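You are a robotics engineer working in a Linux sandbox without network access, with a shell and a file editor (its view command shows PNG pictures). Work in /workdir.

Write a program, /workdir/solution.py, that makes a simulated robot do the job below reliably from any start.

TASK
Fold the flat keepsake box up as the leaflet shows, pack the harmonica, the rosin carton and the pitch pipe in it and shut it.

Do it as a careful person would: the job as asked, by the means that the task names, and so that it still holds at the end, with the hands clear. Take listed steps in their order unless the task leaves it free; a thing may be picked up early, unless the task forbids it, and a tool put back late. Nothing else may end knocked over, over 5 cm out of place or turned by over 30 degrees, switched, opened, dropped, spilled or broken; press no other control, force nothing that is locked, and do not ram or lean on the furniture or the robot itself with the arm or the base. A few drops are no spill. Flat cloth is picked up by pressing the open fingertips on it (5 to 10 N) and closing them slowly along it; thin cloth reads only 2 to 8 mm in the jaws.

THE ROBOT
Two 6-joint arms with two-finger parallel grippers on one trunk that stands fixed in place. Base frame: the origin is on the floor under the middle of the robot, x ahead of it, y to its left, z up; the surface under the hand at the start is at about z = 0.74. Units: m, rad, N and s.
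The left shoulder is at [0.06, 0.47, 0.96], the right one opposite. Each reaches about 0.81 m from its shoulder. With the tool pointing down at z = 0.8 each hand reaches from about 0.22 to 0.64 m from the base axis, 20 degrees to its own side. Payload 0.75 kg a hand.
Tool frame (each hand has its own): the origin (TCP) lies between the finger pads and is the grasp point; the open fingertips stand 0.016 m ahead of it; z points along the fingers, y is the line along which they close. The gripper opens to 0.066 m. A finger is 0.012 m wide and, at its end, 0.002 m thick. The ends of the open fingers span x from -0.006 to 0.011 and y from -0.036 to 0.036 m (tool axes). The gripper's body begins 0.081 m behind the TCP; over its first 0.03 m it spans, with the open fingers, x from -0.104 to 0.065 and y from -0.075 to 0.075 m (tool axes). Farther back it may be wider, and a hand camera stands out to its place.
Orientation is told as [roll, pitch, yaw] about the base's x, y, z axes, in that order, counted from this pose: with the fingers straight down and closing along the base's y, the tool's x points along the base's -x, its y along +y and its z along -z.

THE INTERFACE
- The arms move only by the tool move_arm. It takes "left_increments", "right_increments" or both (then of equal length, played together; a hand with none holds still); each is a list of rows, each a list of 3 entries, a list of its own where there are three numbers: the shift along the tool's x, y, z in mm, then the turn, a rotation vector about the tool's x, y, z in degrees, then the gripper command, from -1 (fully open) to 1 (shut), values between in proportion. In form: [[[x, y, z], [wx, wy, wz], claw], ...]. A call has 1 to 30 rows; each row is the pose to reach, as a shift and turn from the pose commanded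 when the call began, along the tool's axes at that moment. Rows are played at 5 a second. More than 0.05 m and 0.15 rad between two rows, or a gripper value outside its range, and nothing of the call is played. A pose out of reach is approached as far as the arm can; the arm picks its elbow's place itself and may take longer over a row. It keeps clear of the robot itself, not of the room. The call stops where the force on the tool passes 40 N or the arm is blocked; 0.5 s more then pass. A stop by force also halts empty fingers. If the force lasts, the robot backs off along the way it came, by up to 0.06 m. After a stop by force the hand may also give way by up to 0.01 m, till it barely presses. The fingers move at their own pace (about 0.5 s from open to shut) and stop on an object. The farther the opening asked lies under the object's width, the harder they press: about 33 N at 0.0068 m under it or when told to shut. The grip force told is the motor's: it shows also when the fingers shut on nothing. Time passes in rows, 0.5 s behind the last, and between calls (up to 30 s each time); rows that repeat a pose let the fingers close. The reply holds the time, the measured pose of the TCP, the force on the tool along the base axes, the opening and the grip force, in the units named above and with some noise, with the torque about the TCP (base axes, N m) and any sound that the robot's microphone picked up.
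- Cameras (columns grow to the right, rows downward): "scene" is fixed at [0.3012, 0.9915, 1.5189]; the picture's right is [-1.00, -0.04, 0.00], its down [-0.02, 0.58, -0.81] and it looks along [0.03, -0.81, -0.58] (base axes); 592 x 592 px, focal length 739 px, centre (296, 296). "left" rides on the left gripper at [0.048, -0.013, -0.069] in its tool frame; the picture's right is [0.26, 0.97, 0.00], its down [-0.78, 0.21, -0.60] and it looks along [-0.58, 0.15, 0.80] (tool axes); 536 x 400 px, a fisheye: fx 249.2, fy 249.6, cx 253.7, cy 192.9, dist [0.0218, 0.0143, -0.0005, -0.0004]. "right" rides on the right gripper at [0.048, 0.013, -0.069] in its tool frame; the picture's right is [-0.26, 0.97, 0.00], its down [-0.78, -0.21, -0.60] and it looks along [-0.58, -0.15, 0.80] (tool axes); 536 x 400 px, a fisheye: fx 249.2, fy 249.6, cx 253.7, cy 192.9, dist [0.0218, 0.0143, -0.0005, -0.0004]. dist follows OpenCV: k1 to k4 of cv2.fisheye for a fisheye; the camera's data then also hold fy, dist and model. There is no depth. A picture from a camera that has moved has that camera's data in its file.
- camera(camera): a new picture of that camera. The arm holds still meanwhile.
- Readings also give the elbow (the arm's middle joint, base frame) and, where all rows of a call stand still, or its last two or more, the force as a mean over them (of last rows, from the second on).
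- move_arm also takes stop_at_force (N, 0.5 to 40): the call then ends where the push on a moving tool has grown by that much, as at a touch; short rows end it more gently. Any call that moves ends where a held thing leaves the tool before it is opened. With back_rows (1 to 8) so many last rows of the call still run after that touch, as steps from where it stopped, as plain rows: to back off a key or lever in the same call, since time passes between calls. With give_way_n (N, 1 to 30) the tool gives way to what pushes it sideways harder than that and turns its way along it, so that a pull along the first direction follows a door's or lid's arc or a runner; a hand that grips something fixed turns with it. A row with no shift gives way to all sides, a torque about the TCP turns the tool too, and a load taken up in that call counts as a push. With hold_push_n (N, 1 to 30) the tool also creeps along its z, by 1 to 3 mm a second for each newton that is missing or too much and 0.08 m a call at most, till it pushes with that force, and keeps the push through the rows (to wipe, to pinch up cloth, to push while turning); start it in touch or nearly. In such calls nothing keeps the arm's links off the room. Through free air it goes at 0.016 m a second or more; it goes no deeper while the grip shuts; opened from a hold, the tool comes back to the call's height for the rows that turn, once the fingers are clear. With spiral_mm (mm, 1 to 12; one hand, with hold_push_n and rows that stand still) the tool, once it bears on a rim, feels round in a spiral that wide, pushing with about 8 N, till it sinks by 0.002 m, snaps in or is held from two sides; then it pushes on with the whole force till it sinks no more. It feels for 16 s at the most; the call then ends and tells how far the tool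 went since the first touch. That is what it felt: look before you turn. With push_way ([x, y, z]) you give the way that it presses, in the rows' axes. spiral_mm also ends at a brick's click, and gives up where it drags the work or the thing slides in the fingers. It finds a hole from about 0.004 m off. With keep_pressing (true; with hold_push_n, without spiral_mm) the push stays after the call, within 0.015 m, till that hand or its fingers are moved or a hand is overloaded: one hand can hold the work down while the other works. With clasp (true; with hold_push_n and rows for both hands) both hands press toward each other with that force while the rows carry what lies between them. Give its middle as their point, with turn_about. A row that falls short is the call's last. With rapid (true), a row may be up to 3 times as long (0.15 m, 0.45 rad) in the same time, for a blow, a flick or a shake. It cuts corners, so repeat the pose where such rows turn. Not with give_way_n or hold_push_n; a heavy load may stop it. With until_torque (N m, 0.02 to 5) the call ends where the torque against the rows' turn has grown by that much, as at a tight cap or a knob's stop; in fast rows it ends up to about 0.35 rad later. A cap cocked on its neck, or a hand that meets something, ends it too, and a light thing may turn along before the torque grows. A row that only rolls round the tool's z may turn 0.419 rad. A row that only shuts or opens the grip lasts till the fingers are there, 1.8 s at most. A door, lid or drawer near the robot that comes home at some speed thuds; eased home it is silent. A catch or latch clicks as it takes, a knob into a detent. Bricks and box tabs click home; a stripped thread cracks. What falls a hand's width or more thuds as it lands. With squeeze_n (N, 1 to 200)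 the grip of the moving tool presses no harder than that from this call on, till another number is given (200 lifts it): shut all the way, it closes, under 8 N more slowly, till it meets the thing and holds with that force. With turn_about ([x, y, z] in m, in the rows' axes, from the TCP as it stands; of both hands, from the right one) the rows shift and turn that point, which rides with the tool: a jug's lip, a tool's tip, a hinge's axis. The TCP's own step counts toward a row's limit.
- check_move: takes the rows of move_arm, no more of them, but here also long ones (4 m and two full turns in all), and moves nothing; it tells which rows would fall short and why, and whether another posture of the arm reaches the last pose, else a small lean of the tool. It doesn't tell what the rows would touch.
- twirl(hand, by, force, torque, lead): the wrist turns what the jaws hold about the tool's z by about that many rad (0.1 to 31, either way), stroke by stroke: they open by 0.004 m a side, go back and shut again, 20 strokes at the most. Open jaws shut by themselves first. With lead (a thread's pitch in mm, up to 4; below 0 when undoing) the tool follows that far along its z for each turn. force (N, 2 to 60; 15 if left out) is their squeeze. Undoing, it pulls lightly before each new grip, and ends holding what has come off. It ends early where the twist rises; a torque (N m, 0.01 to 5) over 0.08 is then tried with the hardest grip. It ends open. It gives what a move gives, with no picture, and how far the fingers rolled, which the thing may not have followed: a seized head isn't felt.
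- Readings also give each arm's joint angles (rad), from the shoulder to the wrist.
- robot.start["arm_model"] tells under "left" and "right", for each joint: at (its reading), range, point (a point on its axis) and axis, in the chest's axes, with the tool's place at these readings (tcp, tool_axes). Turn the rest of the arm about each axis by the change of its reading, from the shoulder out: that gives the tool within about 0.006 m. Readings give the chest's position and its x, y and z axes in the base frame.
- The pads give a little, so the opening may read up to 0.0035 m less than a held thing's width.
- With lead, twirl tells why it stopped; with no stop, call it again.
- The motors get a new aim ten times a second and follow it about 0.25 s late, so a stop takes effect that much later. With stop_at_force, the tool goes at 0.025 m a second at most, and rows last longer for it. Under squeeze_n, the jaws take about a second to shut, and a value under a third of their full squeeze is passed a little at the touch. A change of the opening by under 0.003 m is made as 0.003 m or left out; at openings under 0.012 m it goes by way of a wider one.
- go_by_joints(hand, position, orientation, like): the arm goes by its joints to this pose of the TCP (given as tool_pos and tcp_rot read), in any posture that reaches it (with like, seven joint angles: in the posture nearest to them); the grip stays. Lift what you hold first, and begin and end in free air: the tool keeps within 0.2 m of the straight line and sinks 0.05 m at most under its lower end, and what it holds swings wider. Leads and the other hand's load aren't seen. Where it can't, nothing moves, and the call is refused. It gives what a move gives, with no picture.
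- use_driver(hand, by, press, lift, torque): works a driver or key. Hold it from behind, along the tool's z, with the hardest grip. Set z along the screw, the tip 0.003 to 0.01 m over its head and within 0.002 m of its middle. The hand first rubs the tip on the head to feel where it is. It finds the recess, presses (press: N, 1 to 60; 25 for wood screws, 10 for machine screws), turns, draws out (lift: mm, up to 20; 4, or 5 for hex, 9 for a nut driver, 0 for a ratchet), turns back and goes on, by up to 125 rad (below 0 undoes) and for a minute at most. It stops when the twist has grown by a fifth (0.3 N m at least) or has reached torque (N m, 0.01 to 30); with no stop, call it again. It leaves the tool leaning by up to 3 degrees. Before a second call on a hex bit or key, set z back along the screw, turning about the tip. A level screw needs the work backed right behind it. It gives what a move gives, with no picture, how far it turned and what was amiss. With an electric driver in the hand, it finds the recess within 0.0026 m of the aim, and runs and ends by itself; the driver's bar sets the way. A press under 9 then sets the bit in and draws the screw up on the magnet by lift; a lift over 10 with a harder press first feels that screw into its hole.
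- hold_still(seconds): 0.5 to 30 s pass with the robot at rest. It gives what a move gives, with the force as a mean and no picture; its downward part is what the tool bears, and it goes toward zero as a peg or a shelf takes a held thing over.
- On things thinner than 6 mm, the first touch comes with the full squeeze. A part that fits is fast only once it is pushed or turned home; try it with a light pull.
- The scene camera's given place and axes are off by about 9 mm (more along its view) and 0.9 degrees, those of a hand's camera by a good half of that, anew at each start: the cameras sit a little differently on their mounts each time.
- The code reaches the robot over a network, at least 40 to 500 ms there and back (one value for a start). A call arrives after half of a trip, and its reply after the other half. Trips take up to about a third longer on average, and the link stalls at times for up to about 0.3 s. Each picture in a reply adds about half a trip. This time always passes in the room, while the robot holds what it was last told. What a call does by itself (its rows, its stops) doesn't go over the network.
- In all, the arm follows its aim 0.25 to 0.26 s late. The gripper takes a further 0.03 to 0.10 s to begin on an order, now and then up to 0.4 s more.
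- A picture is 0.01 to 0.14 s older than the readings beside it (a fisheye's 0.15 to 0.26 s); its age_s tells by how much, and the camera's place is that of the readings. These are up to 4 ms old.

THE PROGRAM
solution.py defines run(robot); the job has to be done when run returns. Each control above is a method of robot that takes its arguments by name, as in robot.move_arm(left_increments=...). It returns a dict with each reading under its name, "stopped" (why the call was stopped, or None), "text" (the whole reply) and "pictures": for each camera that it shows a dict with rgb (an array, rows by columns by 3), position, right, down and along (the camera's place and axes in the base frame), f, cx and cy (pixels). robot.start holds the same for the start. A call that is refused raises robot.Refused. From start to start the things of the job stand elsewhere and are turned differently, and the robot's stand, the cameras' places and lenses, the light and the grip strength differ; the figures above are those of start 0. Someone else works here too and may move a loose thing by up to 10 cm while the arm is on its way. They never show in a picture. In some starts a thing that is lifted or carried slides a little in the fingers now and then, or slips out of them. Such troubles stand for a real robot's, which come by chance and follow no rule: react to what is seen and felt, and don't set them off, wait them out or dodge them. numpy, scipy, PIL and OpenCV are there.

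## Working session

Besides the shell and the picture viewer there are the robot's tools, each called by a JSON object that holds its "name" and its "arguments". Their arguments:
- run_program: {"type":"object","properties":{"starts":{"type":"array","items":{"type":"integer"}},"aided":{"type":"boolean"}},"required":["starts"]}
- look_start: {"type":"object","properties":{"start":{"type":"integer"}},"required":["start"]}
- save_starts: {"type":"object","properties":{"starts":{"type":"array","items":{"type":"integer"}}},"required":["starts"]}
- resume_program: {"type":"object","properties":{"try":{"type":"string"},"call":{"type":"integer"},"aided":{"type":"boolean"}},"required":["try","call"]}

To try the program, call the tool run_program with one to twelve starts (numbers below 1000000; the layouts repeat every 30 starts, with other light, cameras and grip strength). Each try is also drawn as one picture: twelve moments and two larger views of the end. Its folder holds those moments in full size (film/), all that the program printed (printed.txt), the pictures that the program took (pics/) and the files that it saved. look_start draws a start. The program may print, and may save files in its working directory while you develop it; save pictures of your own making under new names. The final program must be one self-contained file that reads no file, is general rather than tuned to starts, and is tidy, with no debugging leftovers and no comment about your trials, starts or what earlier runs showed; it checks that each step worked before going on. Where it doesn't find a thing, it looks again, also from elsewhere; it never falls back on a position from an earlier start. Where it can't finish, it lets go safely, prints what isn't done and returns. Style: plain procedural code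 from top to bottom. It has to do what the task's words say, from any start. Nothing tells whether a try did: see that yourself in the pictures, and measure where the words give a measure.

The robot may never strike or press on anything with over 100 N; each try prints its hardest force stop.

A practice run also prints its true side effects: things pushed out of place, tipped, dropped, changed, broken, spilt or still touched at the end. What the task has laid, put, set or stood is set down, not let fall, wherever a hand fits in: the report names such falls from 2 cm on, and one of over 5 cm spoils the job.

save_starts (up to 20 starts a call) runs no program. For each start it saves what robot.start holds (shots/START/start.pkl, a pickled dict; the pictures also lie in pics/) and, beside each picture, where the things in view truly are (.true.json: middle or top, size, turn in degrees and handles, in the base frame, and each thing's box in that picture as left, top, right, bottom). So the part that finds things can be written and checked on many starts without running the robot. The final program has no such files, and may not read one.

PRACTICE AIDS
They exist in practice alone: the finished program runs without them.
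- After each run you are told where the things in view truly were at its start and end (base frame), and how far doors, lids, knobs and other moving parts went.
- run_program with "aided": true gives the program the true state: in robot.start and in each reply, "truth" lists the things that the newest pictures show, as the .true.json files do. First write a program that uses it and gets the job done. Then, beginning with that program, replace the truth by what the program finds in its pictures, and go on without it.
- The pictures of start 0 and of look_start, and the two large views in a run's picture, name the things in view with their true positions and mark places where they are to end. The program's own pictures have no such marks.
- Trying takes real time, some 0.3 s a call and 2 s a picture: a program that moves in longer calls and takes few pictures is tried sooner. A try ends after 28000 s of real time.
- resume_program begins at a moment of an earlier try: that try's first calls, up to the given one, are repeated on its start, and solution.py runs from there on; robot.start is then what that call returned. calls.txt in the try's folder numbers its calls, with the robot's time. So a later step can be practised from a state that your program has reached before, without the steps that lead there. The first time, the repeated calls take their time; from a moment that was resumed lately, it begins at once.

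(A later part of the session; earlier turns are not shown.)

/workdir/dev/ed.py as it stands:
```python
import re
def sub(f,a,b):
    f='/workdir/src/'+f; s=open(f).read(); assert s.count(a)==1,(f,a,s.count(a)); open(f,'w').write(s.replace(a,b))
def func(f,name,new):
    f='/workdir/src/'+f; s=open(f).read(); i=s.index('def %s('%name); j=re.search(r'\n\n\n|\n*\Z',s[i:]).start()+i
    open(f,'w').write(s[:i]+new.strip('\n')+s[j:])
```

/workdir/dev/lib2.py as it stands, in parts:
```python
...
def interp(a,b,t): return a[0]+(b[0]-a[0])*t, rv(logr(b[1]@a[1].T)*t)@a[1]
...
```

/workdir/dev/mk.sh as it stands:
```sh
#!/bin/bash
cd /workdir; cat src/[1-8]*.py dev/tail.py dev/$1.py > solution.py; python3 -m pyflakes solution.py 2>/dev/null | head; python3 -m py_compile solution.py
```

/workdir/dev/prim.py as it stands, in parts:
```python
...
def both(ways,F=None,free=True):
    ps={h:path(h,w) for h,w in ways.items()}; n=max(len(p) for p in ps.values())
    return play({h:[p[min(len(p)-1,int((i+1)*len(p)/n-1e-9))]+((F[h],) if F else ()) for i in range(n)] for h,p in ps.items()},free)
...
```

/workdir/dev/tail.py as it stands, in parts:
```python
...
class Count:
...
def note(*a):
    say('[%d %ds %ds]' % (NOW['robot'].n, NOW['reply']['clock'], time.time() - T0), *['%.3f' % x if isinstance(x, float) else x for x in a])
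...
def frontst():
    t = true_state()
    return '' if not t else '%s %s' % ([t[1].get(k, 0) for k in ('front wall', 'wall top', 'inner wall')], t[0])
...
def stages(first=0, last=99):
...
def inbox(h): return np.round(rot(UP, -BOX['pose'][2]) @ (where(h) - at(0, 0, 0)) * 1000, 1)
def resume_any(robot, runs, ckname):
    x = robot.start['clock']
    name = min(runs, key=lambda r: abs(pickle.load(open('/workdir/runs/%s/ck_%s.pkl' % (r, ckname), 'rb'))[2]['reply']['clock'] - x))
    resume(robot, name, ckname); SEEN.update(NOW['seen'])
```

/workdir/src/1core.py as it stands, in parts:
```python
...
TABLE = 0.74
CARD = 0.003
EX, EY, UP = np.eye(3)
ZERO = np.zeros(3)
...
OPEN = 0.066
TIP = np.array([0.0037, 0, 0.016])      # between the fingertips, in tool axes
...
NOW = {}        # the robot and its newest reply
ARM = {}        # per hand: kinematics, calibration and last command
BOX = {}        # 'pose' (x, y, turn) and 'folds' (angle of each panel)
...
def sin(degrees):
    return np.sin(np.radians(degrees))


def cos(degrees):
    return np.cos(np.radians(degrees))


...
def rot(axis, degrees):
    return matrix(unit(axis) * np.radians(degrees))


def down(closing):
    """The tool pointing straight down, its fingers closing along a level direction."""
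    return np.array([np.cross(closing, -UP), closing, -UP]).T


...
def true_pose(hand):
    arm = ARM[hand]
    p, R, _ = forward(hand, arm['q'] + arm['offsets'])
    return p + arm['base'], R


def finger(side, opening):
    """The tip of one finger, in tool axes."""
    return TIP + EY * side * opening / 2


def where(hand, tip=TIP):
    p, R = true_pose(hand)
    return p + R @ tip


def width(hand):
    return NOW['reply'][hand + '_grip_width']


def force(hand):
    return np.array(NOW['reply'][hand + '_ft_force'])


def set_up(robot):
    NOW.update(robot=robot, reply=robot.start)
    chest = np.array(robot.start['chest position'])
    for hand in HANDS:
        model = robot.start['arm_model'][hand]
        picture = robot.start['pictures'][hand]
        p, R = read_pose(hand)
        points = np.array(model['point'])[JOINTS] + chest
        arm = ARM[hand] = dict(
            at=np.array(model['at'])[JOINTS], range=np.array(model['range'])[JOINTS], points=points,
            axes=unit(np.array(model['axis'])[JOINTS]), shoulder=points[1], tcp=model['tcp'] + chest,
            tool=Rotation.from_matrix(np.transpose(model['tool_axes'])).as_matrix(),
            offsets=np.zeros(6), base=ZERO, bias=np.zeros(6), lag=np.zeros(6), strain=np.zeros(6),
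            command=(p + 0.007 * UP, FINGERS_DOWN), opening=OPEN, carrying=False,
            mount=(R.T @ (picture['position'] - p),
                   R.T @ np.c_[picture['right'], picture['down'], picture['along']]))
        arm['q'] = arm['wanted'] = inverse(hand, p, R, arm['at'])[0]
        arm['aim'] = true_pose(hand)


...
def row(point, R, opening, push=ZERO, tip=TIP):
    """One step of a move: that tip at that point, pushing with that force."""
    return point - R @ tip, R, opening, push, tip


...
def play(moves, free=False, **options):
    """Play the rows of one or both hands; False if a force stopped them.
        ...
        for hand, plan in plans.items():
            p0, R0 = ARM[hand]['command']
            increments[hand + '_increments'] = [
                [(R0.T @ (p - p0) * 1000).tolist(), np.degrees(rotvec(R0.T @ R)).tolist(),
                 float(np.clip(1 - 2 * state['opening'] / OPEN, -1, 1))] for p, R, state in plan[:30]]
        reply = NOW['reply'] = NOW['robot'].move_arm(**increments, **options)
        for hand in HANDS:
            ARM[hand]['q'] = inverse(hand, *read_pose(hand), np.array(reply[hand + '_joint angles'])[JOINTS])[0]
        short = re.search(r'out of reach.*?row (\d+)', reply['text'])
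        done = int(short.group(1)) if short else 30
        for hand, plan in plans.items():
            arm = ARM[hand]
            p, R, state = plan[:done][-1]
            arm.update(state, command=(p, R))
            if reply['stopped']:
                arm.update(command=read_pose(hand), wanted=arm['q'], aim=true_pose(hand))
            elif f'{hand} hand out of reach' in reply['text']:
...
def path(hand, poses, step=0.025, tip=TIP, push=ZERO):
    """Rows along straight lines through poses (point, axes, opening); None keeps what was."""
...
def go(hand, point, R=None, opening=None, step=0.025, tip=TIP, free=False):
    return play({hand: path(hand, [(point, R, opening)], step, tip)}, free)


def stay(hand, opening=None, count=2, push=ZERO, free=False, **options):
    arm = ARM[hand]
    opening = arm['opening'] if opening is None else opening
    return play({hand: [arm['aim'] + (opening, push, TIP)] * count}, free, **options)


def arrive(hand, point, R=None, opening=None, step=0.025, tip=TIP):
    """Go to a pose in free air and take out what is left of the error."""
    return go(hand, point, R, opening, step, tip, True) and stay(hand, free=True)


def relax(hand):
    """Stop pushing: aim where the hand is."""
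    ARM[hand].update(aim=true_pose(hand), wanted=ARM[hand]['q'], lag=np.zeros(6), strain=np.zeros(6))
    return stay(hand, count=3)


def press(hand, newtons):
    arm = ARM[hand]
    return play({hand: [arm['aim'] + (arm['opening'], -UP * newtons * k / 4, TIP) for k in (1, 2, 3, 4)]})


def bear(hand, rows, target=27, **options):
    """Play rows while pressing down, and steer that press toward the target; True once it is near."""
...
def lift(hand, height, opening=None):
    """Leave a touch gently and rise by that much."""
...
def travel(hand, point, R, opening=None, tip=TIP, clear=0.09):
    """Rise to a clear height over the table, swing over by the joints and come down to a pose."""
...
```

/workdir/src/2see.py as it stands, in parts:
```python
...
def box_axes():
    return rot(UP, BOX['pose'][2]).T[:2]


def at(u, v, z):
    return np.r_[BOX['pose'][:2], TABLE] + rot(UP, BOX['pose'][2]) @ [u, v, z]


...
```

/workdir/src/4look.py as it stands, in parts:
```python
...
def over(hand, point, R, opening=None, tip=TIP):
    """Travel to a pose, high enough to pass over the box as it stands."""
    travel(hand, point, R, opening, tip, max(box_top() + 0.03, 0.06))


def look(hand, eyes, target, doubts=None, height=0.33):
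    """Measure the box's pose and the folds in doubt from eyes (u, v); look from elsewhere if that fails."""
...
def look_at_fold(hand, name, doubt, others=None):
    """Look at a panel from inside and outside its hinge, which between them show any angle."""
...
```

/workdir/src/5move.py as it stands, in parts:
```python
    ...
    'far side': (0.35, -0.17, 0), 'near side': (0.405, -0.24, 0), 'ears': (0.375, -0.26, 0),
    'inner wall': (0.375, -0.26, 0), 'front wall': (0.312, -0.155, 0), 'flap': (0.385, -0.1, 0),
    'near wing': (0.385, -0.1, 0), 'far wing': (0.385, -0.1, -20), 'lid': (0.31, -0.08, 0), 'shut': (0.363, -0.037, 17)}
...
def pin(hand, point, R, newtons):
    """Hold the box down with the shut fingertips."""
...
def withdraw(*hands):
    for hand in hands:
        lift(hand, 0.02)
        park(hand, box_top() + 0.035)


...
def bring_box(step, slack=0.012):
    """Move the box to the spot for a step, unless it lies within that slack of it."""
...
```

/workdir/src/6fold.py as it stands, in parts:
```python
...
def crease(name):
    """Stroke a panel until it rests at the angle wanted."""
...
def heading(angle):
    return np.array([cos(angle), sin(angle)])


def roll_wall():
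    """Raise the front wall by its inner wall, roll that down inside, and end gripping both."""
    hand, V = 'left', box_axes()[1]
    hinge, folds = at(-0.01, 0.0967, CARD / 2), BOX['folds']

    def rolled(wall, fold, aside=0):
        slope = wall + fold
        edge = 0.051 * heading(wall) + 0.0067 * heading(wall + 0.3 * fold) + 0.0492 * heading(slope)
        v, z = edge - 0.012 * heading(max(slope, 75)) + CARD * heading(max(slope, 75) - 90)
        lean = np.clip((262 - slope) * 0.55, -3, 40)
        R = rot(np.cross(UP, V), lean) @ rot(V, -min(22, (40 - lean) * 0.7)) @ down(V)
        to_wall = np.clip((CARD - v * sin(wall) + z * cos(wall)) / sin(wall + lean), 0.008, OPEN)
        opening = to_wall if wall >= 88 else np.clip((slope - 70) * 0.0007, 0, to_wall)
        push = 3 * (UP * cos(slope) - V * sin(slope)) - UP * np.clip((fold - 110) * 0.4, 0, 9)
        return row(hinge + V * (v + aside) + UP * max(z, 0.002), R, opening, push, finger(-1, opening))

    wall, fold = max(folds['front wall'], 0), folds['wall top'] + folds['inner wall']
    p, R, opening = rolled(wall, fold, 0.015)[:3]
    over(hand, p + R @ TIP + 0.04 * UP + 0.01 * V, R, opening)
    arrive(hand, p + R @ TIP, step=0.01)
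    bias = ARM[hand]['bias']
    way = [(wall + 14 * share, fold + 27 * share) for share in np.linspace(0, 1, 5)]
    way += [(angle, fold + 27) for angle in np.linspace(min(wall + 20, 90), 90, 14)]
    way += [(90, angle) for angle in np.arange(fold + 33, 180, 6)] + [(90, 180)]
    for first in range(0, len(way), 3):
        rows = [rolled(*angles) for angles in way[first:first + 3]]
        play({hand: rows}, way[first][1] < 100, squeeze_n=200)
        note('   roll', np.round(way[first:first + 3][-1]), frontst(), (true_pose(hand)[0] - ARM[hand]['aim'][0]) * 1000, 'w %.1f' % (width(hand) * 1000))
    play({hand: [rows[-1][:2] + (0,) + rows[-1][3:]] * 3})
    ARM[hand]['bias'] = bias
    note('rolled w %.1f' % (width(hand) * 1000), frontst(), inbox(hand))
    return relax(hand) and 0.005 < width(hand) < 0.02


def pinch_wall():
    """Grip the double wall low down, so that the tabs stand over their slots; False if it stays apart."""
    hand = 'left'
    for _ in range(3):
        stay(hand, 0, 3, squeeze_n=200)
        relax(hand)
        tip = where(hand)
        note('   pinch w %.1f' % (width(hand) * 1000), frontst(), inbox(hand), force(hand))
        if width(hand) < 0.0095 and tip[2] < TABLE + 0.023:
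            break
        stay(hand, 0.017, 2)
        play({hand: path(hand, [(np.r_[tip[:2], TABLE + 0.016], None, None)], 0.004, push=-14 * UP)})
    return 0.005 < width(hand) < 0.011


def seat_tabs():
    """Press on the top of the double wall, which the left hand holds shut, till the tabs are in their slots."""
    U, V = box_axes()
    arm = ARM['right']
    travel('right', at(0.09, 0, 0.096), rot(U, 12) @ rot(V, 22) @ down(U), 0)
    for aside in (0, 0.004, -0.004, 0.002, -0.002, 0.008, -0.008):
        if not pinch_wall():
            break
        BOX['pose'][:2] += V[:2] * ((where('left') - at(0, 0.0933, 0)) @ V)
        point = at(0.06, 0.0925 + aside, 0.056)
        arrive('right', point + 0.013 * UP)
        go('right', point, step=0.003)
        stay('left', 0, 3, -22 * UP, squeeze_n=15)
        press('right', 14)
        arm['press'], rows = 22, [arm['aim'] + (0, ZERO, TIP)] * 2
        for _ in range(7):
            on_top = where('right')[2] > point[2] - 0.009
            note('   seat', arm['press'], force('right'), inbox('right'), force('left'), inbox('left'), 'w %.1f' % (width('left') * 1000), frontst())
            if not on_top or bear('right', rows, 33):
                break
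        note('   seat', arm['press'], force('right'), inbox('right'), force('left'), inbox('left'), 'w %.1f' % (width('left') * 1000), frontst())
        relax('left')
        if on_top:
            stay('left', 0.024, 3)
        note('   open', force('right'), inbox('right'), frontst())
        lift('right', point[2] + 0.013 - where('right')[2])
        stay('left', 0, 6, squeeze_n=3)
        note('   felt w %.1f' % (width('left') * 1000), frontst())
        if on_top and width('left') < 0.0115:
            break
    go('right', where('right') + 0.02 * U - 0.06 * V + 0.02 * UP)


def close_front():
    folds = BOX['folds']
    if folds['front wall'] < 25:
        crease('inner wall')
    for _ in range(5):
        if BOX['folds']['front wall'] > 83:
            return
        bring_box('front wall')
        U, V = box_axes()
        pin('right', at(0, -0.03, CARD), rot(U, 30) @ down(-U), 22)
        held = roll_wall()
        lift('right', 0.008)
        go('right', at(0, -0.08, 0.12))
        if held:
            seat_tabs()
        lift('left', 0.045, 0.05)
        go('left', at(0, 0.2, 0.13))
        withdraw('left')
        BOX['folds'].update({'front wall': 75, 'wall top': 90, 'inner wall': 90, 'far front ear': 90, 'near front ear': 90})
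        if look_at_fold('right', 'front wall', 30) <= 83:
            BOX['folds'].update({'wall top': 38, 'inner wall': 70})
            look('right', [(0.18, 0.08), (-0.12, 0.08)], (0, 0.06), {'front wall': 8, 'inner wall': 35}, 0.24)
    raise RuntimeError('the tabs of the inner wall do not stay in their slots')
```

```bash
cd /workdir; python3 - <<'EOF'
import sys; sys.path.insert(0,'dev')
from ed import *
sub('5move.py',"'front wall': (0.312, -0.155, 0)","'front wall': (0.325, -0.158, 0)")
sub('1core.py',"""        short = re.search(""","""        NOW['clicked'] |= 'click' in reply['text']
        short = re.search(""")
sub('1core.py',"NOW.update(robot=robot, reply=robot.start)","NOW.update(robot=robot, reply=robot.start, clicked=False)")
func('6fold.py','roll_wall','''
def rolled(wall, fold, aside=0):
    """The left hand's row with the front wall at one angle and the inner wall folded down by another."""
    V, slope = box_axes()[1], wall + fold
    edge = 0.051 * heading(wall) + 0.0067 * heading(wall + 0.3 * fold) + 0.0492 * heading(slope)
    short = np.interp(slope, [130, 170], [0.012, 0.016])
    v, z = edge - short * heading(max(slope, 75)) + CARD * heading(max(slope, 75) - 90)
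    lean = np.clip((262 - slope) * 0.55, -2, 40)
    R = rot(np.cross(UP, V), lean) @ rot(V, -min(24, (40 - lean) * 0.7)) @ down(V)
    to_wall = np.clip((CARD - v * sin(wall) + z * cos(wall)) / sin(wall + lean), 0.008, OPEN)
    opening = to_wall if wall >= 88 else np.clip((slope - 70) * 0.0007, 0, to_wall)
    push = 3 * (UP * cos(slope) - V * sin(slope)) - UP * np.clip((fold - 100) * 0.4, 0, 12)
    return row(at(-0.03, 0.0967 + v + aside, CARD / 2 + max(z, 0.002)), R, opening, push, finger(-1, opening))


def roll_wall():
    """Raise the front wall by its inner wall, roll that down inside, and end gripping both."""
    hand, folds = 'left', BOX['folds']
    wall, fold = max(folds['front wall'], 0), folds['wall top'] + folds['inner wall']
    p, R, opening = rolled(wall, fold, 0.015)[:3]
    over(hand, p + R @ TIP + 0.04 * UP + 0.01 * box_axes()[1], R, opening)
    arrive(hand, p + R @ TIP, step=0.01)
    bias = ARM[hand]['bias']
    way = [(wall + 14 * share, fold + 27 * share) for share in np.linspace(0, 1, 5)]
    way += [(angle, fold + 27) for angle in np.linspace(min(wall + 20, 90), 90, 14)]
    way += [(90, angle) for angle in np.arange(fold + 33, 180, 6)] + [(90, 180)]
    for first in range(0, len(way), 4):
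        play({hand: [rolled(*angles) for angles in way[first:first + 4]]}, way[first][1] < 100, squeeze_n=20)
        note('   roll', np.round(way[first:first + 4][-1]), frontst(), (true_pose(hand)[0] - ARM[hand]['aim'][0]) * 1000, 'w %.1f' % (width(hand) * 1000))
    ARM[hand]['bias'], last = bias, rolled(90, 180)
    for _ in range(4):      # the tabs stand over their slots only when the walls are pinched together
        stay(hand, 0, 4, squeeze_n=200)
        relax(hand)
        note('   pinch w %.1f' % (width(hand) * 1000), frontst(), inbox(hand), force(hand))
        if width(hand) < 0.0095:
            return width(hand) > 0.005
        opening = width(hand) + 0.006
        stay(hand, opening, 2)
        play({hand: path(hand, [(at(-0.03, 0.1 - opening / 2, 0.021), last[1], None)], 0.005, push=last[3])})
    return False
''')
s=open('src/6fold.py').read(); i=s.index('def pinch_wall'); j=s.index('def seat_tabs'); open('src/6fold.py','w').write(s[:i]+s[j:])
func('6fold.py','seat_tabs','''
def seat_tabs():
    """Press on the top of the double wall while the left hand, which holds it shut, strokes the inner wall down."""
    U, V = box_axes()
    arm, grip = ARM['right'], where('left')
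    BOX['pose'][:2] += V[:2] * ((grip - at(0, 0.0933, 0)) @ V)
    NOW['clicked'] = False
    travel('right', at(0.085, 0, 0.096), rot(U, 12) @ rot(V, 32) @ down(U), 0)
    for aside in (0, -0.004, 0.004, -0.002, 0.002, 0.008, -0.008)[:TRIES]:
        point = at(0.068, 0.0915 + aside, 0.057)
        arrive('right', point + 0.012 * UP)
        go('right', point, step=0.003)
        press('right', 16)
        arm['press'], rows = 24, [arm['aim'] + (0, ZERO, TIP)] * 2
        for _ in range(6):
            on_top = where('right')[2] > point[2] - 0.008
            if not on_top or bear('right', rows, 33):
                break
        note('   seat', arm['press'], force('right'), inbox('right'), frontst())
        if on_top:
            play({'left': path('left', [(np.r_[grip[:2], TABLE + 0.011], None, None)], 0.002, push=-14 * UP)}, squeeze_n=14)
            note('   slid', force('right'), inbox('right'), force('left'), inbox('left'), 'w %.1f' % (width('left') * 1000), frontst())
            if NOW['clicked']:
                break
            play({'left': path('left', [(np.r_[grip[:2], TABLE + 0.022], None, None)], 0.004, push=10 * UP)})
            relax('left')
            note('   up', force('right'), inbox('right'), force('left'), inbox('left'), 'w %.1f' % (width('left') * 1000), frontst())
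        lift('right', point[2] + 0.012 - where('right')[2])
    relax('left')
    stay('left', 0.05, 3)
    if NOW['clicked']:
        bear('right', rows, 33)
        bear('right', rows, 33)
    note('   open', force('right'), inbox('right'), frontst())
    lift('right', 0.012)
    go('right', where('right') + 0.02 * U - 0.06 * V + 0.02 * UP)
''')
func('6fold.py','close_front','''
def close_front():
    if BOX['folds']['front wall'] < 25:
        crease('inner wall')
    for _ in range(ROUNDS):
        bring_box('front wall')
        U = box_axes()[0]
        pin('right', at(0, -0.03, CARD), rot(U, 30) @ down(-U), 20)
        held = roll_wall()
        lift('right', 0.008)
        go('right', at(0, -0.08, 0.12))
        if held and not SKIP.pop():
            seat_tabs()
        lift('left', 0.045, 0.05)
        go('left', at(0, 0.2, 0.13))
        withdraw('left')
        BOX['folds'].update({'front wall': 75, 'wall top': 90, 'inner wall': 90, 'far front ear': 90, 'near front ear': 90})
        if look_at_fold('right', 'front wall', 30) > 76:
            BOX['folds']['front wall'] = 90
            return
        BOX['folds'].update({'wall top': 31, 'inner wall': 69})
        look('right', [(0.18, 0.08), (-0.12, 0.08)], (0, 0.06), {'front wall': 8, 'inner wall': 35}, 0.24)
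    raise RuntimeError('the tabs of the inner wall do not stay in their slots')
''')
EOF
cat > dev/x5.py <<'EOF'
TRIES, ROUNDS, SKIP = 3, 2, [False, True]
def run(robot):
    resume_any(robot, ('066_start29', '066_start24', '066_start7'), 'ears'); NOW['clicked'] = False
    stages(5, 6)
EOF
cat > dev/x2.py <<'EOF'
TRIES, ROUNDS, SKIP = 7, 4, [False] * 99
def run(robot):
    robot = Count(robot); set_up(robot); stages()
EOF
dev/mk.sh x2; python3 dev/dry2.py box 0 9 29 2>&1 | cut -c1-400; dev/mk.sh x5
```

```text
DONE 
0 0 902 moves 1555 s {'far:crease>stroke right trunk': 0.166, 'ears:fold_ear>dip>over right hand': 0.025, 'ears:fold_ear>dip>arrive right hand': 0.032, 'ears:fold_ears>fold_ear>dip right hand': 0.021, 'ears:fold_ears>fold_ear right hand': 0.016, 'ears:fold_ears>fold_ear>lift right hand': 0.033, 'front:close_front>roll_wall left hand': 0.026, 'front:close_front>roll_wall>relax left hand': 0.023, 'f
DONE 
9 9 1050 moves 1767 s {'far:crease>stroke>over right leaflet': 0.01, 'far:crease>stroke>arrive right leaflet': -0.015, 'far:crease>stroke right leaflet': -0.019, 'far:crease>stroke>lift right leaflet': 0.004, 'far:crease>stroke>press right leaflet': -0.003, 'near:bring_box>shift>arrive right leaflet': -0.02, 'near:crease>bring_box>shift right leaflet': -0.019, 'near:bring_box>shift>lift right leaf
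DONE 
29 29 1053 moves 1784 s {'ears:fold_ear>dip>over right hand': 0.024, 'ears:fold_ear>dip>arrive right hand': 0.037, 'ears:fold_ears>fold_ear>dip right hand': 0.02, 'ears:fold_ears>fold_ear right hand': 0.015, 'ears:fold_ears>fold_ear>lift right hand': 0.031, 'ears:fold_ears>withdraw>lift right hand': 0.05, 'front:close_front>roll_wall left hand': 0.025, 'front:close_front>roll_wall>relax left hand'
```

```bash
cd /workdir; dev/mk.sh x2; python3 dev/dry2.py box 0 29 2>&1 | grep -o "'front:[^,]*," ; dev/mk.sh x5
```

```text
'front:close_front>roll_wall left hand': 0.026,
'front:close_front>roll_wall>relax left hand': 0.023,
'front:close_front>lift right hand': 0.034,
'front:close_front>seat_tabs>arrive right hand': 0.028,
'front:close_front>seat_tabs right hand': 0.032,
'front:close_front>seat_tabs>press right hand': 0.047,
'front:close_front>seat_tabs left hand': 0.042,
'front:close_front>seat_tabs>lift right hand': 0.019,
'front:close_front>seat_tabs>relax left hand': 0.042,
'front:close_front>lift left hand': 0.044,
'front:close_front>roll_wall left hand': 0.025,
'front:close_front>roll_wall>relax left hand': 0.023,
'front:close_front>lift right hand': 0.033,
'front:close_front>seat_tabs>arrive right hand': 0.028,
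'front:close_front>seat_tabs right hand': 0.032,
'front:close_front>seat_tabs>press right hand': 0.047,
'front:close_front>seat_tabs left hand': 0.041,
'front:close_front>seat_tabs>lift right hand': 0.019,
'front:close_front>seat_tabs>relax left hand': 0.041,
'front:close_front>lift left hand': 0.043,
```

{"name": "resume_program", "arguments": {"try": "066_start29", "call": 807, "aided": true}}

```text
start 29: the program ran to its end; ended at 1763 s after 166 calls; force stops 0; side effects: none; picture: runs/072_start29/film.png
truly, at the start (base frame, m): flat keepsake box middle [0.396, -0.224, 0.741], turned 149.0 degrees; harmonica middle [0.529, 0.191, 0.749], turned -8.0 degrees; flat keepsake box inside top [0.395, -0.226, 0.743], turned 149.0 degrees; rosin carton middle [0.288, 0.107, 0.749], turned 131.0 degrees; pitch pipe middle [0.398, 0.121, 0.748], turned -25.0 degrees; flat keepsake box left side middle [0.496, -0.284, 0.741], turned to 0.0 degrees (shut 90.0, open 0.0); flat keepsake box back wall middle [0.333, -0.33, 0.741], turned to -0.0 degrees (shut 90.0, open 0.0); flat keepsake box left back ear middle [0.434, -0.389, 0.741], turned to 0.0 degrees (shut 90.0, open 0.0); flat keepsake box front wall middle [0.458, -0.119, 0.741], turned to -0.0 degrees (shut 90.0, open 0.0); flat keepsake box right side middle [0.295, -0.165, 0.741], turned to 0.0 degrees (shut 90.0, open 0.0); flat keepsake box left front ear middle [0.559, -0.179, 0.741], turned to -0.0 degrees (shut 90.0, open 0.0); flat keepsake box wall top middle [0.473, -0.094, 0.741], turned to -0.0 degrees (shut 90.0, open 0.0); flat keepsake box right back ear middle [0.233, -0.269, 0.741], turned to 0.0 degrees (shut 90.0, open 0.0); flat keepsake box inner wall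 middle [0.487, -0.07, 0.741], turned to 0.0 degrees (shut 90.0, open 0.0); flat keepsake box right front ear middle [0.357, -0.059, 0.741], turned to -0.0 degrees (shut 90.0, open 0.0); flat keepsake box lid middle [0.273, -0.43, 0.741], turned to 0.0 degrees (shut 90.0, open 0.0)
truly, at the end (base frame, m): flat keepsake box middle [0.332, -0.175, 0.742], turned -180.0 degrees; harmonica middle [0.529, 0.191, 0.749], turned -8.0 degrees; flat keepsake box inside top [0.332, -0.177, 0.743], turned -180.0 degrees; rosin carton middle [0.299, 0.212, 0.749], turned 90.0 degrees; pitch pipe middle [0.398, 0.121, 0.748], turned -25.0 degrees; flat keepsake box lid middle [0.333, -0.415, 0.741], turned to 0.0 degrees (shut 90.0, open 0.0); flat keepsake box right lid wing middle [0.226, -0.418, 0.742], turned to 0.2 degrees (shut 90.0, open 0.0); flat keepsake box lid flap middle [0.333, -0.527, 0.742], turned to 0.0 degrees (shut 90.0, open 0.0); flat keepsake box right back ear middle [0.269, -0.263, 0.767], turned to 102.4 degrees (shut 90.0, open 0.0); flat keepsake box back wall middle [0.333, -0.298, 0.742], turned to -0.0 degrees (shut 90.0, open 0.0); flat keepsake box left lid wing middle [0.44, -0.418, 0.742], turned to 0.3 degrees (shut 90.0, open 0.0); flat keepsake box left back ear middle [0.396, -0.266, 0.767], turned to 95.0 degrees (shut 90.0, open 0.0); flat keepsake box right side middle [0.241, -0.176, 0.767], turned to 89.3 degrees (shut 90.0, open 0.0); flat keepsake box left side middle [0.424, -0.175, 0.767], turned to 89.3 degrees (shut 90.0, open 0.0); flat keepsake box wall top middle [0.332, -0.082, 0.793], turned to 88.9 degrees (shut 90.0, open 0.0); flat keepsake box inner wall middle [0.332, -0.086, 0.768], turned to 90.3 degrees (shut 90.0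, open 0.0)
truly, parts that move: flat keepsake box left side turns from 90 (shut) to 0 (open) degrees: 0 at the start, 0 to 92 on the way, 89.3 at the end; flat keepsake box back wall turns from 90 (shut) to 0 (open) degrees: -0 at the start, -0 to 0.9 on the way, -0 at the end; flat keepsake box left back ear turns from 90 (shut) to 0 (open) degrees: 0 at the start, 0 to 95.7 on the way, 95 at the end; flat keepsake box front wall turns from 90 (shut) to 0 (open) degrees: -0 at the start, -0.9 to 92.2 on the way, 89.4 at the end; flat keepsake box right side turns from 90 (shut) to 0 (open) degrees: 0 at the start, 0 to 89.3 on the way, 89.3 at the end; flat keepsake box left front ear turns from 90 (shut) to 0 (open) degrees: -0 at the start, -0 to 102.2 on the way, 89.6 at the end; flat keepsake box wall top turns from 90 (shut) to 0 (open) degrees: -0 at the start, -0.2 to 89.5 on the way, 88.9 at the end; flat keepsake box right back ear turns from 90 (shut) to 0 (open) degrees: 0 at the start, 0 to 103.2 on the way, 102.4 at the end
DONE back wall=0 lid=0 flap=0 far wing=0 near wing=0 [ 0.332 -0.175  0.   ]
```

```bash
cd /workdir; cat runs/072_start29/notes.txt | cut -c1-200
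```

```text
[824 1479s 49s] stroke inner wall rest 0 behind 11 lean 27 w 52 reached 0/150 SLIP  true 18.500 foot -7.9 [0, 11, 18] [ 0.379 -0.266  1.   ]
[833 1498s 68s] look 0.88 [ 0.381 -0.264  1.35 ] [0.54  1.626 0.35 ] innerW=1~2.4/3
[851 1530s 113s] stroke inner wall rest 1 behind 11 lean 45 w 45 reached 0/150 SLIP  true 48.400 foot -8.1 [0, 2, 48] [ 0.383 -0.275  4.   ]
[860 1551s 139s] look 0.92 [ 0.384 -0.275  3.786] [ 0.832  0.962 -0.214] innerW=19~2.0/21
[871 1572s 165s] look 0.86 [ 0.33 -0.16  0.61] [-0.682  1.865 -0.39 ] 
[883 1594s 187s]    roll [10. 39.] [2, 10, 44] [ 0.333 -0.162  0.   ] [1.134 0.319 0.46 ] w 0.0
[884 1596s 189s]    roll [31. 46.] [22, 13, 50] [ 0.333 -0.162  0.   ] [ 0.624  0.188 -1.378] w 3.6
[885 1597s 192s]    roll [52. 46.] [49, 11, 46] [ 0.333 -0.162  0.   ] [-3.754 -2.947  1.219] w 19.4
[886 1599s 194s]    roll [74. 46.] [70, 11, 45] [ 0.333 -0.163  0.   ] [-1.788 -2.99   1.598] w 31.0
[887 1600s 196s]    roll [90. 52.] [90, 9, 41] [ 0.333 -0.163  0.   ] [-1.691 -3.91   5.003] w 41.0
[888 1602s 198s]    roll [90. 76.] [92, 12, 54] [ 0.333 -0.163  0.   ] [-1.092 -2.274  4.477] w 47.5
[889 1603s 200s]    roll [ 90. 100.] [91, 14, 81] [ 0.333 -0.163  0.   ] [-0.641 -1.439  1.241] w 51.5
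   ODD 890 ['stopped in row 4 (left hand): the held thing left the tool; the commanded pose is now the measured one'] [[-0.9, 0.1, 0.2], [0.5, -1.4, 6.0]]
[891 1607s 206s]    roll [ 90. 124.] [90, 12, 109] [ 0.333 -0.162  0.   ] [-0.64   0.018  0.425] w 40.7
[892 1608s 208s]    roll [ 90. 148.] [90, 17, 114] [ 0.333 -0.162  1.   ] [-0.531 -2.577  6.382] w 32.0
[893 1610s 212s]    roll [ 90. 172.] [90, 29, 116] [ 0.333 -0.162  1.   ] [-1.192 -5.404  8.485] w 24.8
[894 1612s 216s]    roll [ 90 180] [90, 38, 121] [ 0.332 -0.161  1.   ] [-2.197 -2.551  6.33 ] w 18.4
[896 1615s 224s]    pinch w 10.1 [90, 53, 122] [ 0.334 -0.162  0.   ] [-29.   93.1  30.1] [  5.6 -16.3  -4.8]
[900 1621s 240s]    pinch w 8.3 [91, 58, 122] [ 0.332 -0.17   0.   ] [-31.5  86.3  29.1] [  6.2 -22.3  -5.9]
[912 1644s 263s] look 0.81 [ 0.332 -0.164  0.645] [0.74  5.787 0.645] frontW=52~2.3/51 top=90~2.0/32 innerW=90~2.0/73
[919 1662s 286s] look 0.87 [ 0.333 -0.166  0.322] [1.753 3.702 0.322] frontW=53~2.3/51 innerW=72~2.7/73 nearS=83~0.6/87
[931 1686s 323s]    roll [ 63. 123.] [63, 35, 83] [ 0.331 -0.17   0.   ] [-3.57   2.564  0.496] w 38.9
[932 1688s 328s]    roll [ 75. 130.] [72, 34, 87] [ 0.331 -0.17   0.   ] [-1.579 -0.344  4.389] w 36.7
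[933 1690s 334s]    roll [ 81. 130.] [75, 27, 94] [ 0.331 -0.17   0.   ] [-0.401 -1.369  3.704] w 40.3
[934 1692s 338s]    roll [ 86. 130.] [76, 24, 98] [ 0.331 -0.17   0.   ] [-0.295  0.921  6.026] w 39.6
[935 1694s 343s]    roll [ 90. 136.] [80, 15, 106] [ 0.331 -0.17   0.   ] [-0.091  0.108  9.381] w 38.5
[936 1696s 349s]    roll [ 90. 160.] [83, 9, 112] [ 0.331 -0.17   0.   ] [-0.846 -5.619 16.867] w 36.7
[937 1697s 353s]    roll [ 90 180] [85, 7, 115] [ 0.331 -0.17   0.   ] [ -1.02  -10.65   20.458] w 36.7
[939 1700s 360s]    pinch w 31.7 [87, 8, 116] [ 0.331 -0.17   0.   ] [-31.1  82.5  44.2] [-4.1 13.9 -0.6]
[943 1707s 377s]    pinch w 8.6 [90, 58, 121] [ 0.333 -0.173  0.   ] [-26.   89.6  13.9] [-7.2 24.2 -0.7]
[954 1728s 433s]    seat 35.172 [ 6.1  8.  32.1] [68.9 90.3 58.4] [90, 61, 119] [ 0.333 -0.176  0.   ]
   ODD 955 ['heard: click, click'] [[-6.4, 19.5, 10.5], [-0.8, 3.6, 29.9]]
[955 1729s 437s]    slid [-0.8  3.6 29.9] [68.2 89.2 56.3] [-6.4 19.5 10.5] [-26.8  92.8  12. ] w 9.0 [90, 80, 101] [ 0.332 -0.175  0.   ]
[959 1734s 449s]    open [ 9.5 11.2 32.3] [68.6 88.7 55. ] [90, 90, 91] [ 0.332 -0.175  0.   ]
[971 1756s 477s] look 0.83 [ 0.333 -0.173  0.102] [1.132 2.035 0.102] frontW=88~0.8/89
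[971 1756s 477s] CHECKPOINT front
```

```bash
cd /workdir; cat src/3cal.py; cat dev/show.sh; cat dev/off.py
```

```text
def finger_edges(opening):
    """Points on the fingers' outline in tool axes, each with a point farther along it and one inside."""
    tip, heel = np.array([[9.84, 0, 16], [0.07, 0, 16]]) / 1000
    edges = [(heel, np.array([-18, 4.97, -34]) / 1000, np.linspace(0.06, 0.8, 12)),
             (tip + 0.00189 * EY, np.array([15.9, 14.88, -14]) / 1000, np.linspace(0.1, 0.9, 12))]
    if opening > 0.06:
        edges.append((tip, heel, np.linspace(0.2, 0.8, 5)))
    points = np.array([[a + (b - a) * share, a + (b - a) * (share + 0.01), [0.002, 0.004, 0]]
                       for a, b, shares in edges for share in shares]) + [-0.0013, opening / 2, 0]
    return np.vstack([points, points * [1, -1, 1]]).transpose(1, 0, 2)


def fit_mount(hand, views):
    """Find how the camera really sits on the gripper, from the dark fingers seen against the card."""
    eye, axes = ARM[hand]['mount']
    cameras = [dict(view, eye=eye, axes=axes, light=view['rgb'][..., :2].sum(2)) for view in views]
    outlines = [finger_edges(view['opening']) for view in views]

    def measure(camera, outline, window):
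        edge, ahead, inside = project(camera, outline)
        out = unit((ahead - edge)[:, ::-1] * [1, -1])
        out *= np.sign(((edge - inside) * out).sum(1))[:, None]
        offsets = np.arange(-window - 1, window + 1.01, 0.25)
        light = sample(camera['light'], edge[:, None] + offsets[:, None] * out[:, None])
        rise = light[:, 8:] - light[:, :-8]
        weight = np.maximum(rise - 0.5 * rise.max(1, keepdims=True), 0) + 1e-9
        return edge + (weight @ offsets[4:-4] / weight.sum(1))[:, None] * out, out, rise.max(1) > 40

    def residuals(x):
        return np.concatenate([((project(nudged(camera, x), outline[0]) - seen) * out).sum(1)[found]
                               for camera, outline, (seen, out, found) in zip(cameras, outlines, marks)])

    best = (-1, None)
    for shift in np.vstack([ZERO, np.eye(3), -np.eye(3), [-1, 0, 1.5]]):
        x = np.r_[0.007 * shift, ZERO]
        for window in (20, 10, 4, 3):
            marks = [measure(nudged(camera, x), outline, window) for camera, outline in zip(cameras, outlines)]
            x = adjust(residuals, x, np.repeat([0.02, 0.012], 3), max(window / 5, 0.5), 4)[0]
        best = max(best, ((abs(residuals(x)) < 0.6).sum(), x), key=lambda entry: entry[0])
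    camera = nudged(cameras[0], best[1])
    ARM[hand]['mount'] = camera['eye'], camera['axes']
    return best[0] / sum(outline.shape[1] for outline in outlines)


def fit_arms(fits):
    """Find both arms' joint offsets and places, and the blank's pose; False if the views disagree."""
    pose = np.median([fit['pose'] for fit in fits], 0)

    def camera(fit, x):
        hand = fit['view']['hand']
        x = x[3:18] if hand == 'left' else x[18:]
        p, R, _ = forward(hand, fit['view']['q'] + x[:6])
        eye, axes = ARM[hand]['mount']
        turn = matrix(x[12:])
        return dict(fit['view'], eye=p + x[6:9] + R @ (x[9:12] + turn @ eye), axes=R @ turn @ axes)

    def residuals(x):
        return np.concatenate([misses(camera(fit, x), pose + x[:3], FLAT, fit['edges'])[fit['edges']['found']]
                               for fit in fits])

    spread = np.r_[0.03, 0.03, 5, np.tile(np.repeat([0.03, 0.03, 0.004, 0.0015, 0.01], 3), 2)]
    x = np.zeros(33)
    for scale in (30, 8, 2, 1):
        x = adjust(residuals, x, spread, scale)[0]
    misfits = [np.median(abs(misses(camera(fit, x), pose + x[:3], FLAT, fit['edges'])[fit['edges']['found']])) for fit in fits]
    note('fit arms', np.round(misfits, 1), x[3:] * 1000)
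    if sorted(misfits)[-3] > 1.8 or abs(x[[9, 10, 11, 24, 25, 26]]).max() > 0.016:
        return False
    BOX.update(pose=pose + x[:3], folds=dict(FLAT))
    for hand, own in zip(HANDS, (x[3:18], x[18:])):
        arm = ARM[hand]
        eye, axes = arm['mount']
        arm.update(offsets=own[:6], base=own[6:9], mount=(own[9:12] + matrix(own[12:]) @ eye, matrix(own[12:]) @ axes))
        p, R, _ = forward(hand, arm['wanted'] + arm['offsets'])
        arm['aim'] = p + arm['base'], R
    return True


def first_sight():
    """Find the flat blank roughly, from where the right hand stands or else from elsewhere."""
    view = make_view('right', NOW['reply']['pictures']['right'])
    mask_fingers(view, 14)
    guess_yellows(view, (0.2, -0.55), (0.55, 0.2))
    for x, y in ((0.36, -0.2), (0.4, -0.05), (0.36, -0.35), (0.45, -0.2), (0.3, -0.1)):
        for _ in range(2):
            fit = find_blank(view, np.array([0.37, -0.13, 0]), 0.26, np.arange(-60, 61, 4))
            learn_yellows(fit)
        if fit['share'] > 0.7:
            return fit['pose']
        park('left')
        point_camera('right', np.array([x - 0.05, y, TABLE + 0.38]), np.array([x, y, TABLE]), EY)
        view = take_view('right')
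        guess_yellows(view, (0.2, -0.55), (0.55, 0.2))
    raise RuntimeError('the flat box was not found')


TOURS = dict(       # the point (u, v) looked at, the eye's offset from it and height, and its turn
    right=[(0, -0.05, -0.05, 0, 0.33, 0), (0.1, 0.1, -0.12, 0.06, 0.22, -40), (0, 0.15, 0, 0.14, 0.2, -90),
           (-0.08, 0.1, 0.1, 0.04, 0.2, -100), (-0.03, -0.25, 0.08, -0.05, 0.2, -70), (0, -0.28, -0.04, -0.12, 0.2, 0),
           (0.05, -0.12, -0.1, 0.03, 0.19, 80), (0, 0.12, 0.02, 0.1, 0.22, 95), (0, 0.1, 0, 0.02, 0.2, 45),
           (0, -0.05, 0, 0.04, 0.3, 0)],
    left=[(0, 0.08, -0.03, 0.08, 0.32, 0), (0.1, 0.13, -0.12, 0.08, 0.2, -40), (0, 0.15, 0, 0.13, 0.19, -90),
          (-0.08, 0.13, 0.08, 0.08, 0.2, -100), (0, 0.16, -0.04, 0.02, 0.2, -60), (0, 0.15, -0.06, 0.15, 0.2, 0),
          (0.03, 0.15, -0.03, 0.12, 0.19, 80), (-0.04, 0.15, 0.03, 0.04, 0.22, 95), (0, 0.1, 0, 0.1, 0.27, 40)])


def survey_blank(hand, tour):
    """Views of the blank from many postures of one arm."""
    toward = 1 if hand == 'left' else -1
    fits = []
    for u, v, du, dv, height, turn in tour:
        point_camera(hand, at(u + du, v + toward * dv, height), at(u, v, 0), rot(UP, toward * turn) @ EY, (1,), 0.09)
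        view = take_view(hand)
        if not fits:
            guess_yellows(view, BOX['pose'][:2] - 0.25, BOX['pose'][:2] + 0.25)
            learn_yellows(find_blank(view, BOX['pose'], 0.13, np.arange(-30, 31, 3)))
        fit = find_blank(view, BOX['pose'], 0.13, np.arange(-30, 31, 3))
        if fit['share'] > 0.65:
            fits.append(fit)
            BOX['pose'] = fit['pose']
    return fits


def find_mount(hand):
    """Hold the fingers over the blank at several openings, and fit the camera's mount to them."""
    sign, middle = (1, 0.12) if hand == 'left' else (-1, -0.1)
    for v in (middle, middle - 0.05, middle + 0.05):
        point_camera(hand, at(0, v, 0.15), at(0, v - sign * 0.02, 0), sign * box_axes()[0], (1,))
        views = []
        for opening in (OPEN, 0.05, 0.033):
            stay(hand, opening, 3)
            views.append(take_view(hand))
        if fit_mount(hand, views) > 0.7:
            break
    mask_fingers(views[0], 4)


def calibrate():
    """Measure cameras and joints against the flat blank, since the motors' readings are degrees off."""
    BOX.update(pose=first_sight(), folds=dict(FLAT))
    for turn in range(3):       # the views disagree if the blank is moved between them
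        fits = []
        for hand, other in (HANDS[::-1], HANDS):
            park(other)
            if turn == 0:
                find_mount(hand)
            own = survey_blank(hand, TOURS[hand])
            if len(own) < 6:
                own += survey_blank(hand, [(u, v, du, dv + 0.03, height + 0.08, spin + 15)
                                           for u, v, du, dv, height, spin in TOURS[hand]])
            if len(own) < 4:
                raise RuntimeError(f'the {hand} camera does not see the flat box well enough')
            fits += own
        if fit_arms(fits):
            return
    raise RuntimeError('the cameras could not be calibrated')
#!/bin/bash
# show.sh RUN FROM [n]
awk "/CHECKPOINT $2/{f=1} f" /workdir/runs/$1/notes.txt | grep -vE "^  [^ ]|^    |^Trace|    bent" | sed -E 's/^\[([0-9]+) [^]]*\]/\1/; s/look ([0-9.]+) \[[^]]*\]/L \1/; s/ +/ /g; s/array//g; s/np.float64//g; s/\[ ?0\.([0-9]{3}) +(-?)0\.([0-9]{2,3}) +/[\1 \2\3 /; s/(\.[0-9])[0-9]+/\1/g; s/\[ /[/g; s/ \]/]/g' | cut -c1-170 | head -${3:-60}
import sys,pickle,json,glob,time,os
import numpy as np, cv2
from PIL import Image
np.set_printoptions(suppress=True,precision=2,linewidth=200)
src=''.join(open(f).read() for f in sorted(glob.glob('/workdir/src/[1-8]*.py')))
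exec(compile(src,'main','exec'),globals())
class Rob:
    def __init__(s,st): s.start=st
def shot(i):
    st=pickle.load(open(f'/workdir/shots/{i}/start.pkl','rb')); tr={t['name'].replace('flat keepsake box ',''):t for c in ('scene','left','right') for t in json.load(open(f'/workdir/shots/{i}/pics/000_{c}.true.json'))['things']}
    set_up(Rob(st)); return st,tr
def wrap(a): return (a+180)%360-180
def draw(fit,label=''):
    v=fit['view']; im=np.clip(v['rgb'],0,255).astype(np.uint8).copy(); im[ARM[v['hand']]['free']==0]//=2; e=fit['edges']
    P=project(v,placed(fit['pose'],fit['folds'],e['flat'],e['panel']))
    for p,g in zip(P,e['found']): cv2.circle(im,(int(round(p[0])),int(round(p[1]))),1,(0,255,255) if g else (255,0,0),-1)
    im=im[::-1,::-1].copy(); cv2.putText(im,label,(5,15),0,0.55,(0,255,0),2); return im
def sheet(ims,cols,scale=0.7,out='/workdir/v/a.png'):
    ims=[cv2.resize(i,None,fx=scale,fy=scale,interpolation=cv2.INTER_AREA) for i in ims]; ims+=[ims[0]*0]*(-len(ims)%cols)
    Image.fromarray(np.vstack([np.hstack(ims[i:i+cols]) for i in range(0,len(ims),cols)])).save(out)
def load(run):
    out=[]
    with open(f'/workdir/runs/{run}/log.pkl','rb') as f:
        while True:
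            try: out.append(pickle.load(f))
            except EOFError: return out
def viewof(e,cal=None,margin=4):
    h=e['hand']; ARM[h]=dict(e['arm']); NOW['reply']=e['reply']; BOX.clear(); BOX.update(e['box'])
    if cal: ARM[h].update({k:cal[h][k] for k in ('offsets','base','mount','yellows')})
    v=make_view(h,dict(e['picture'],rgb=cv2.imdecode(e['picture']['rgb'],1))); mask_fingers(v,margin); return v
def ckof(run,name): return pickle.load(open(f'/workdir/runs/{run}/ck_{name}.pkl','rb'))
```

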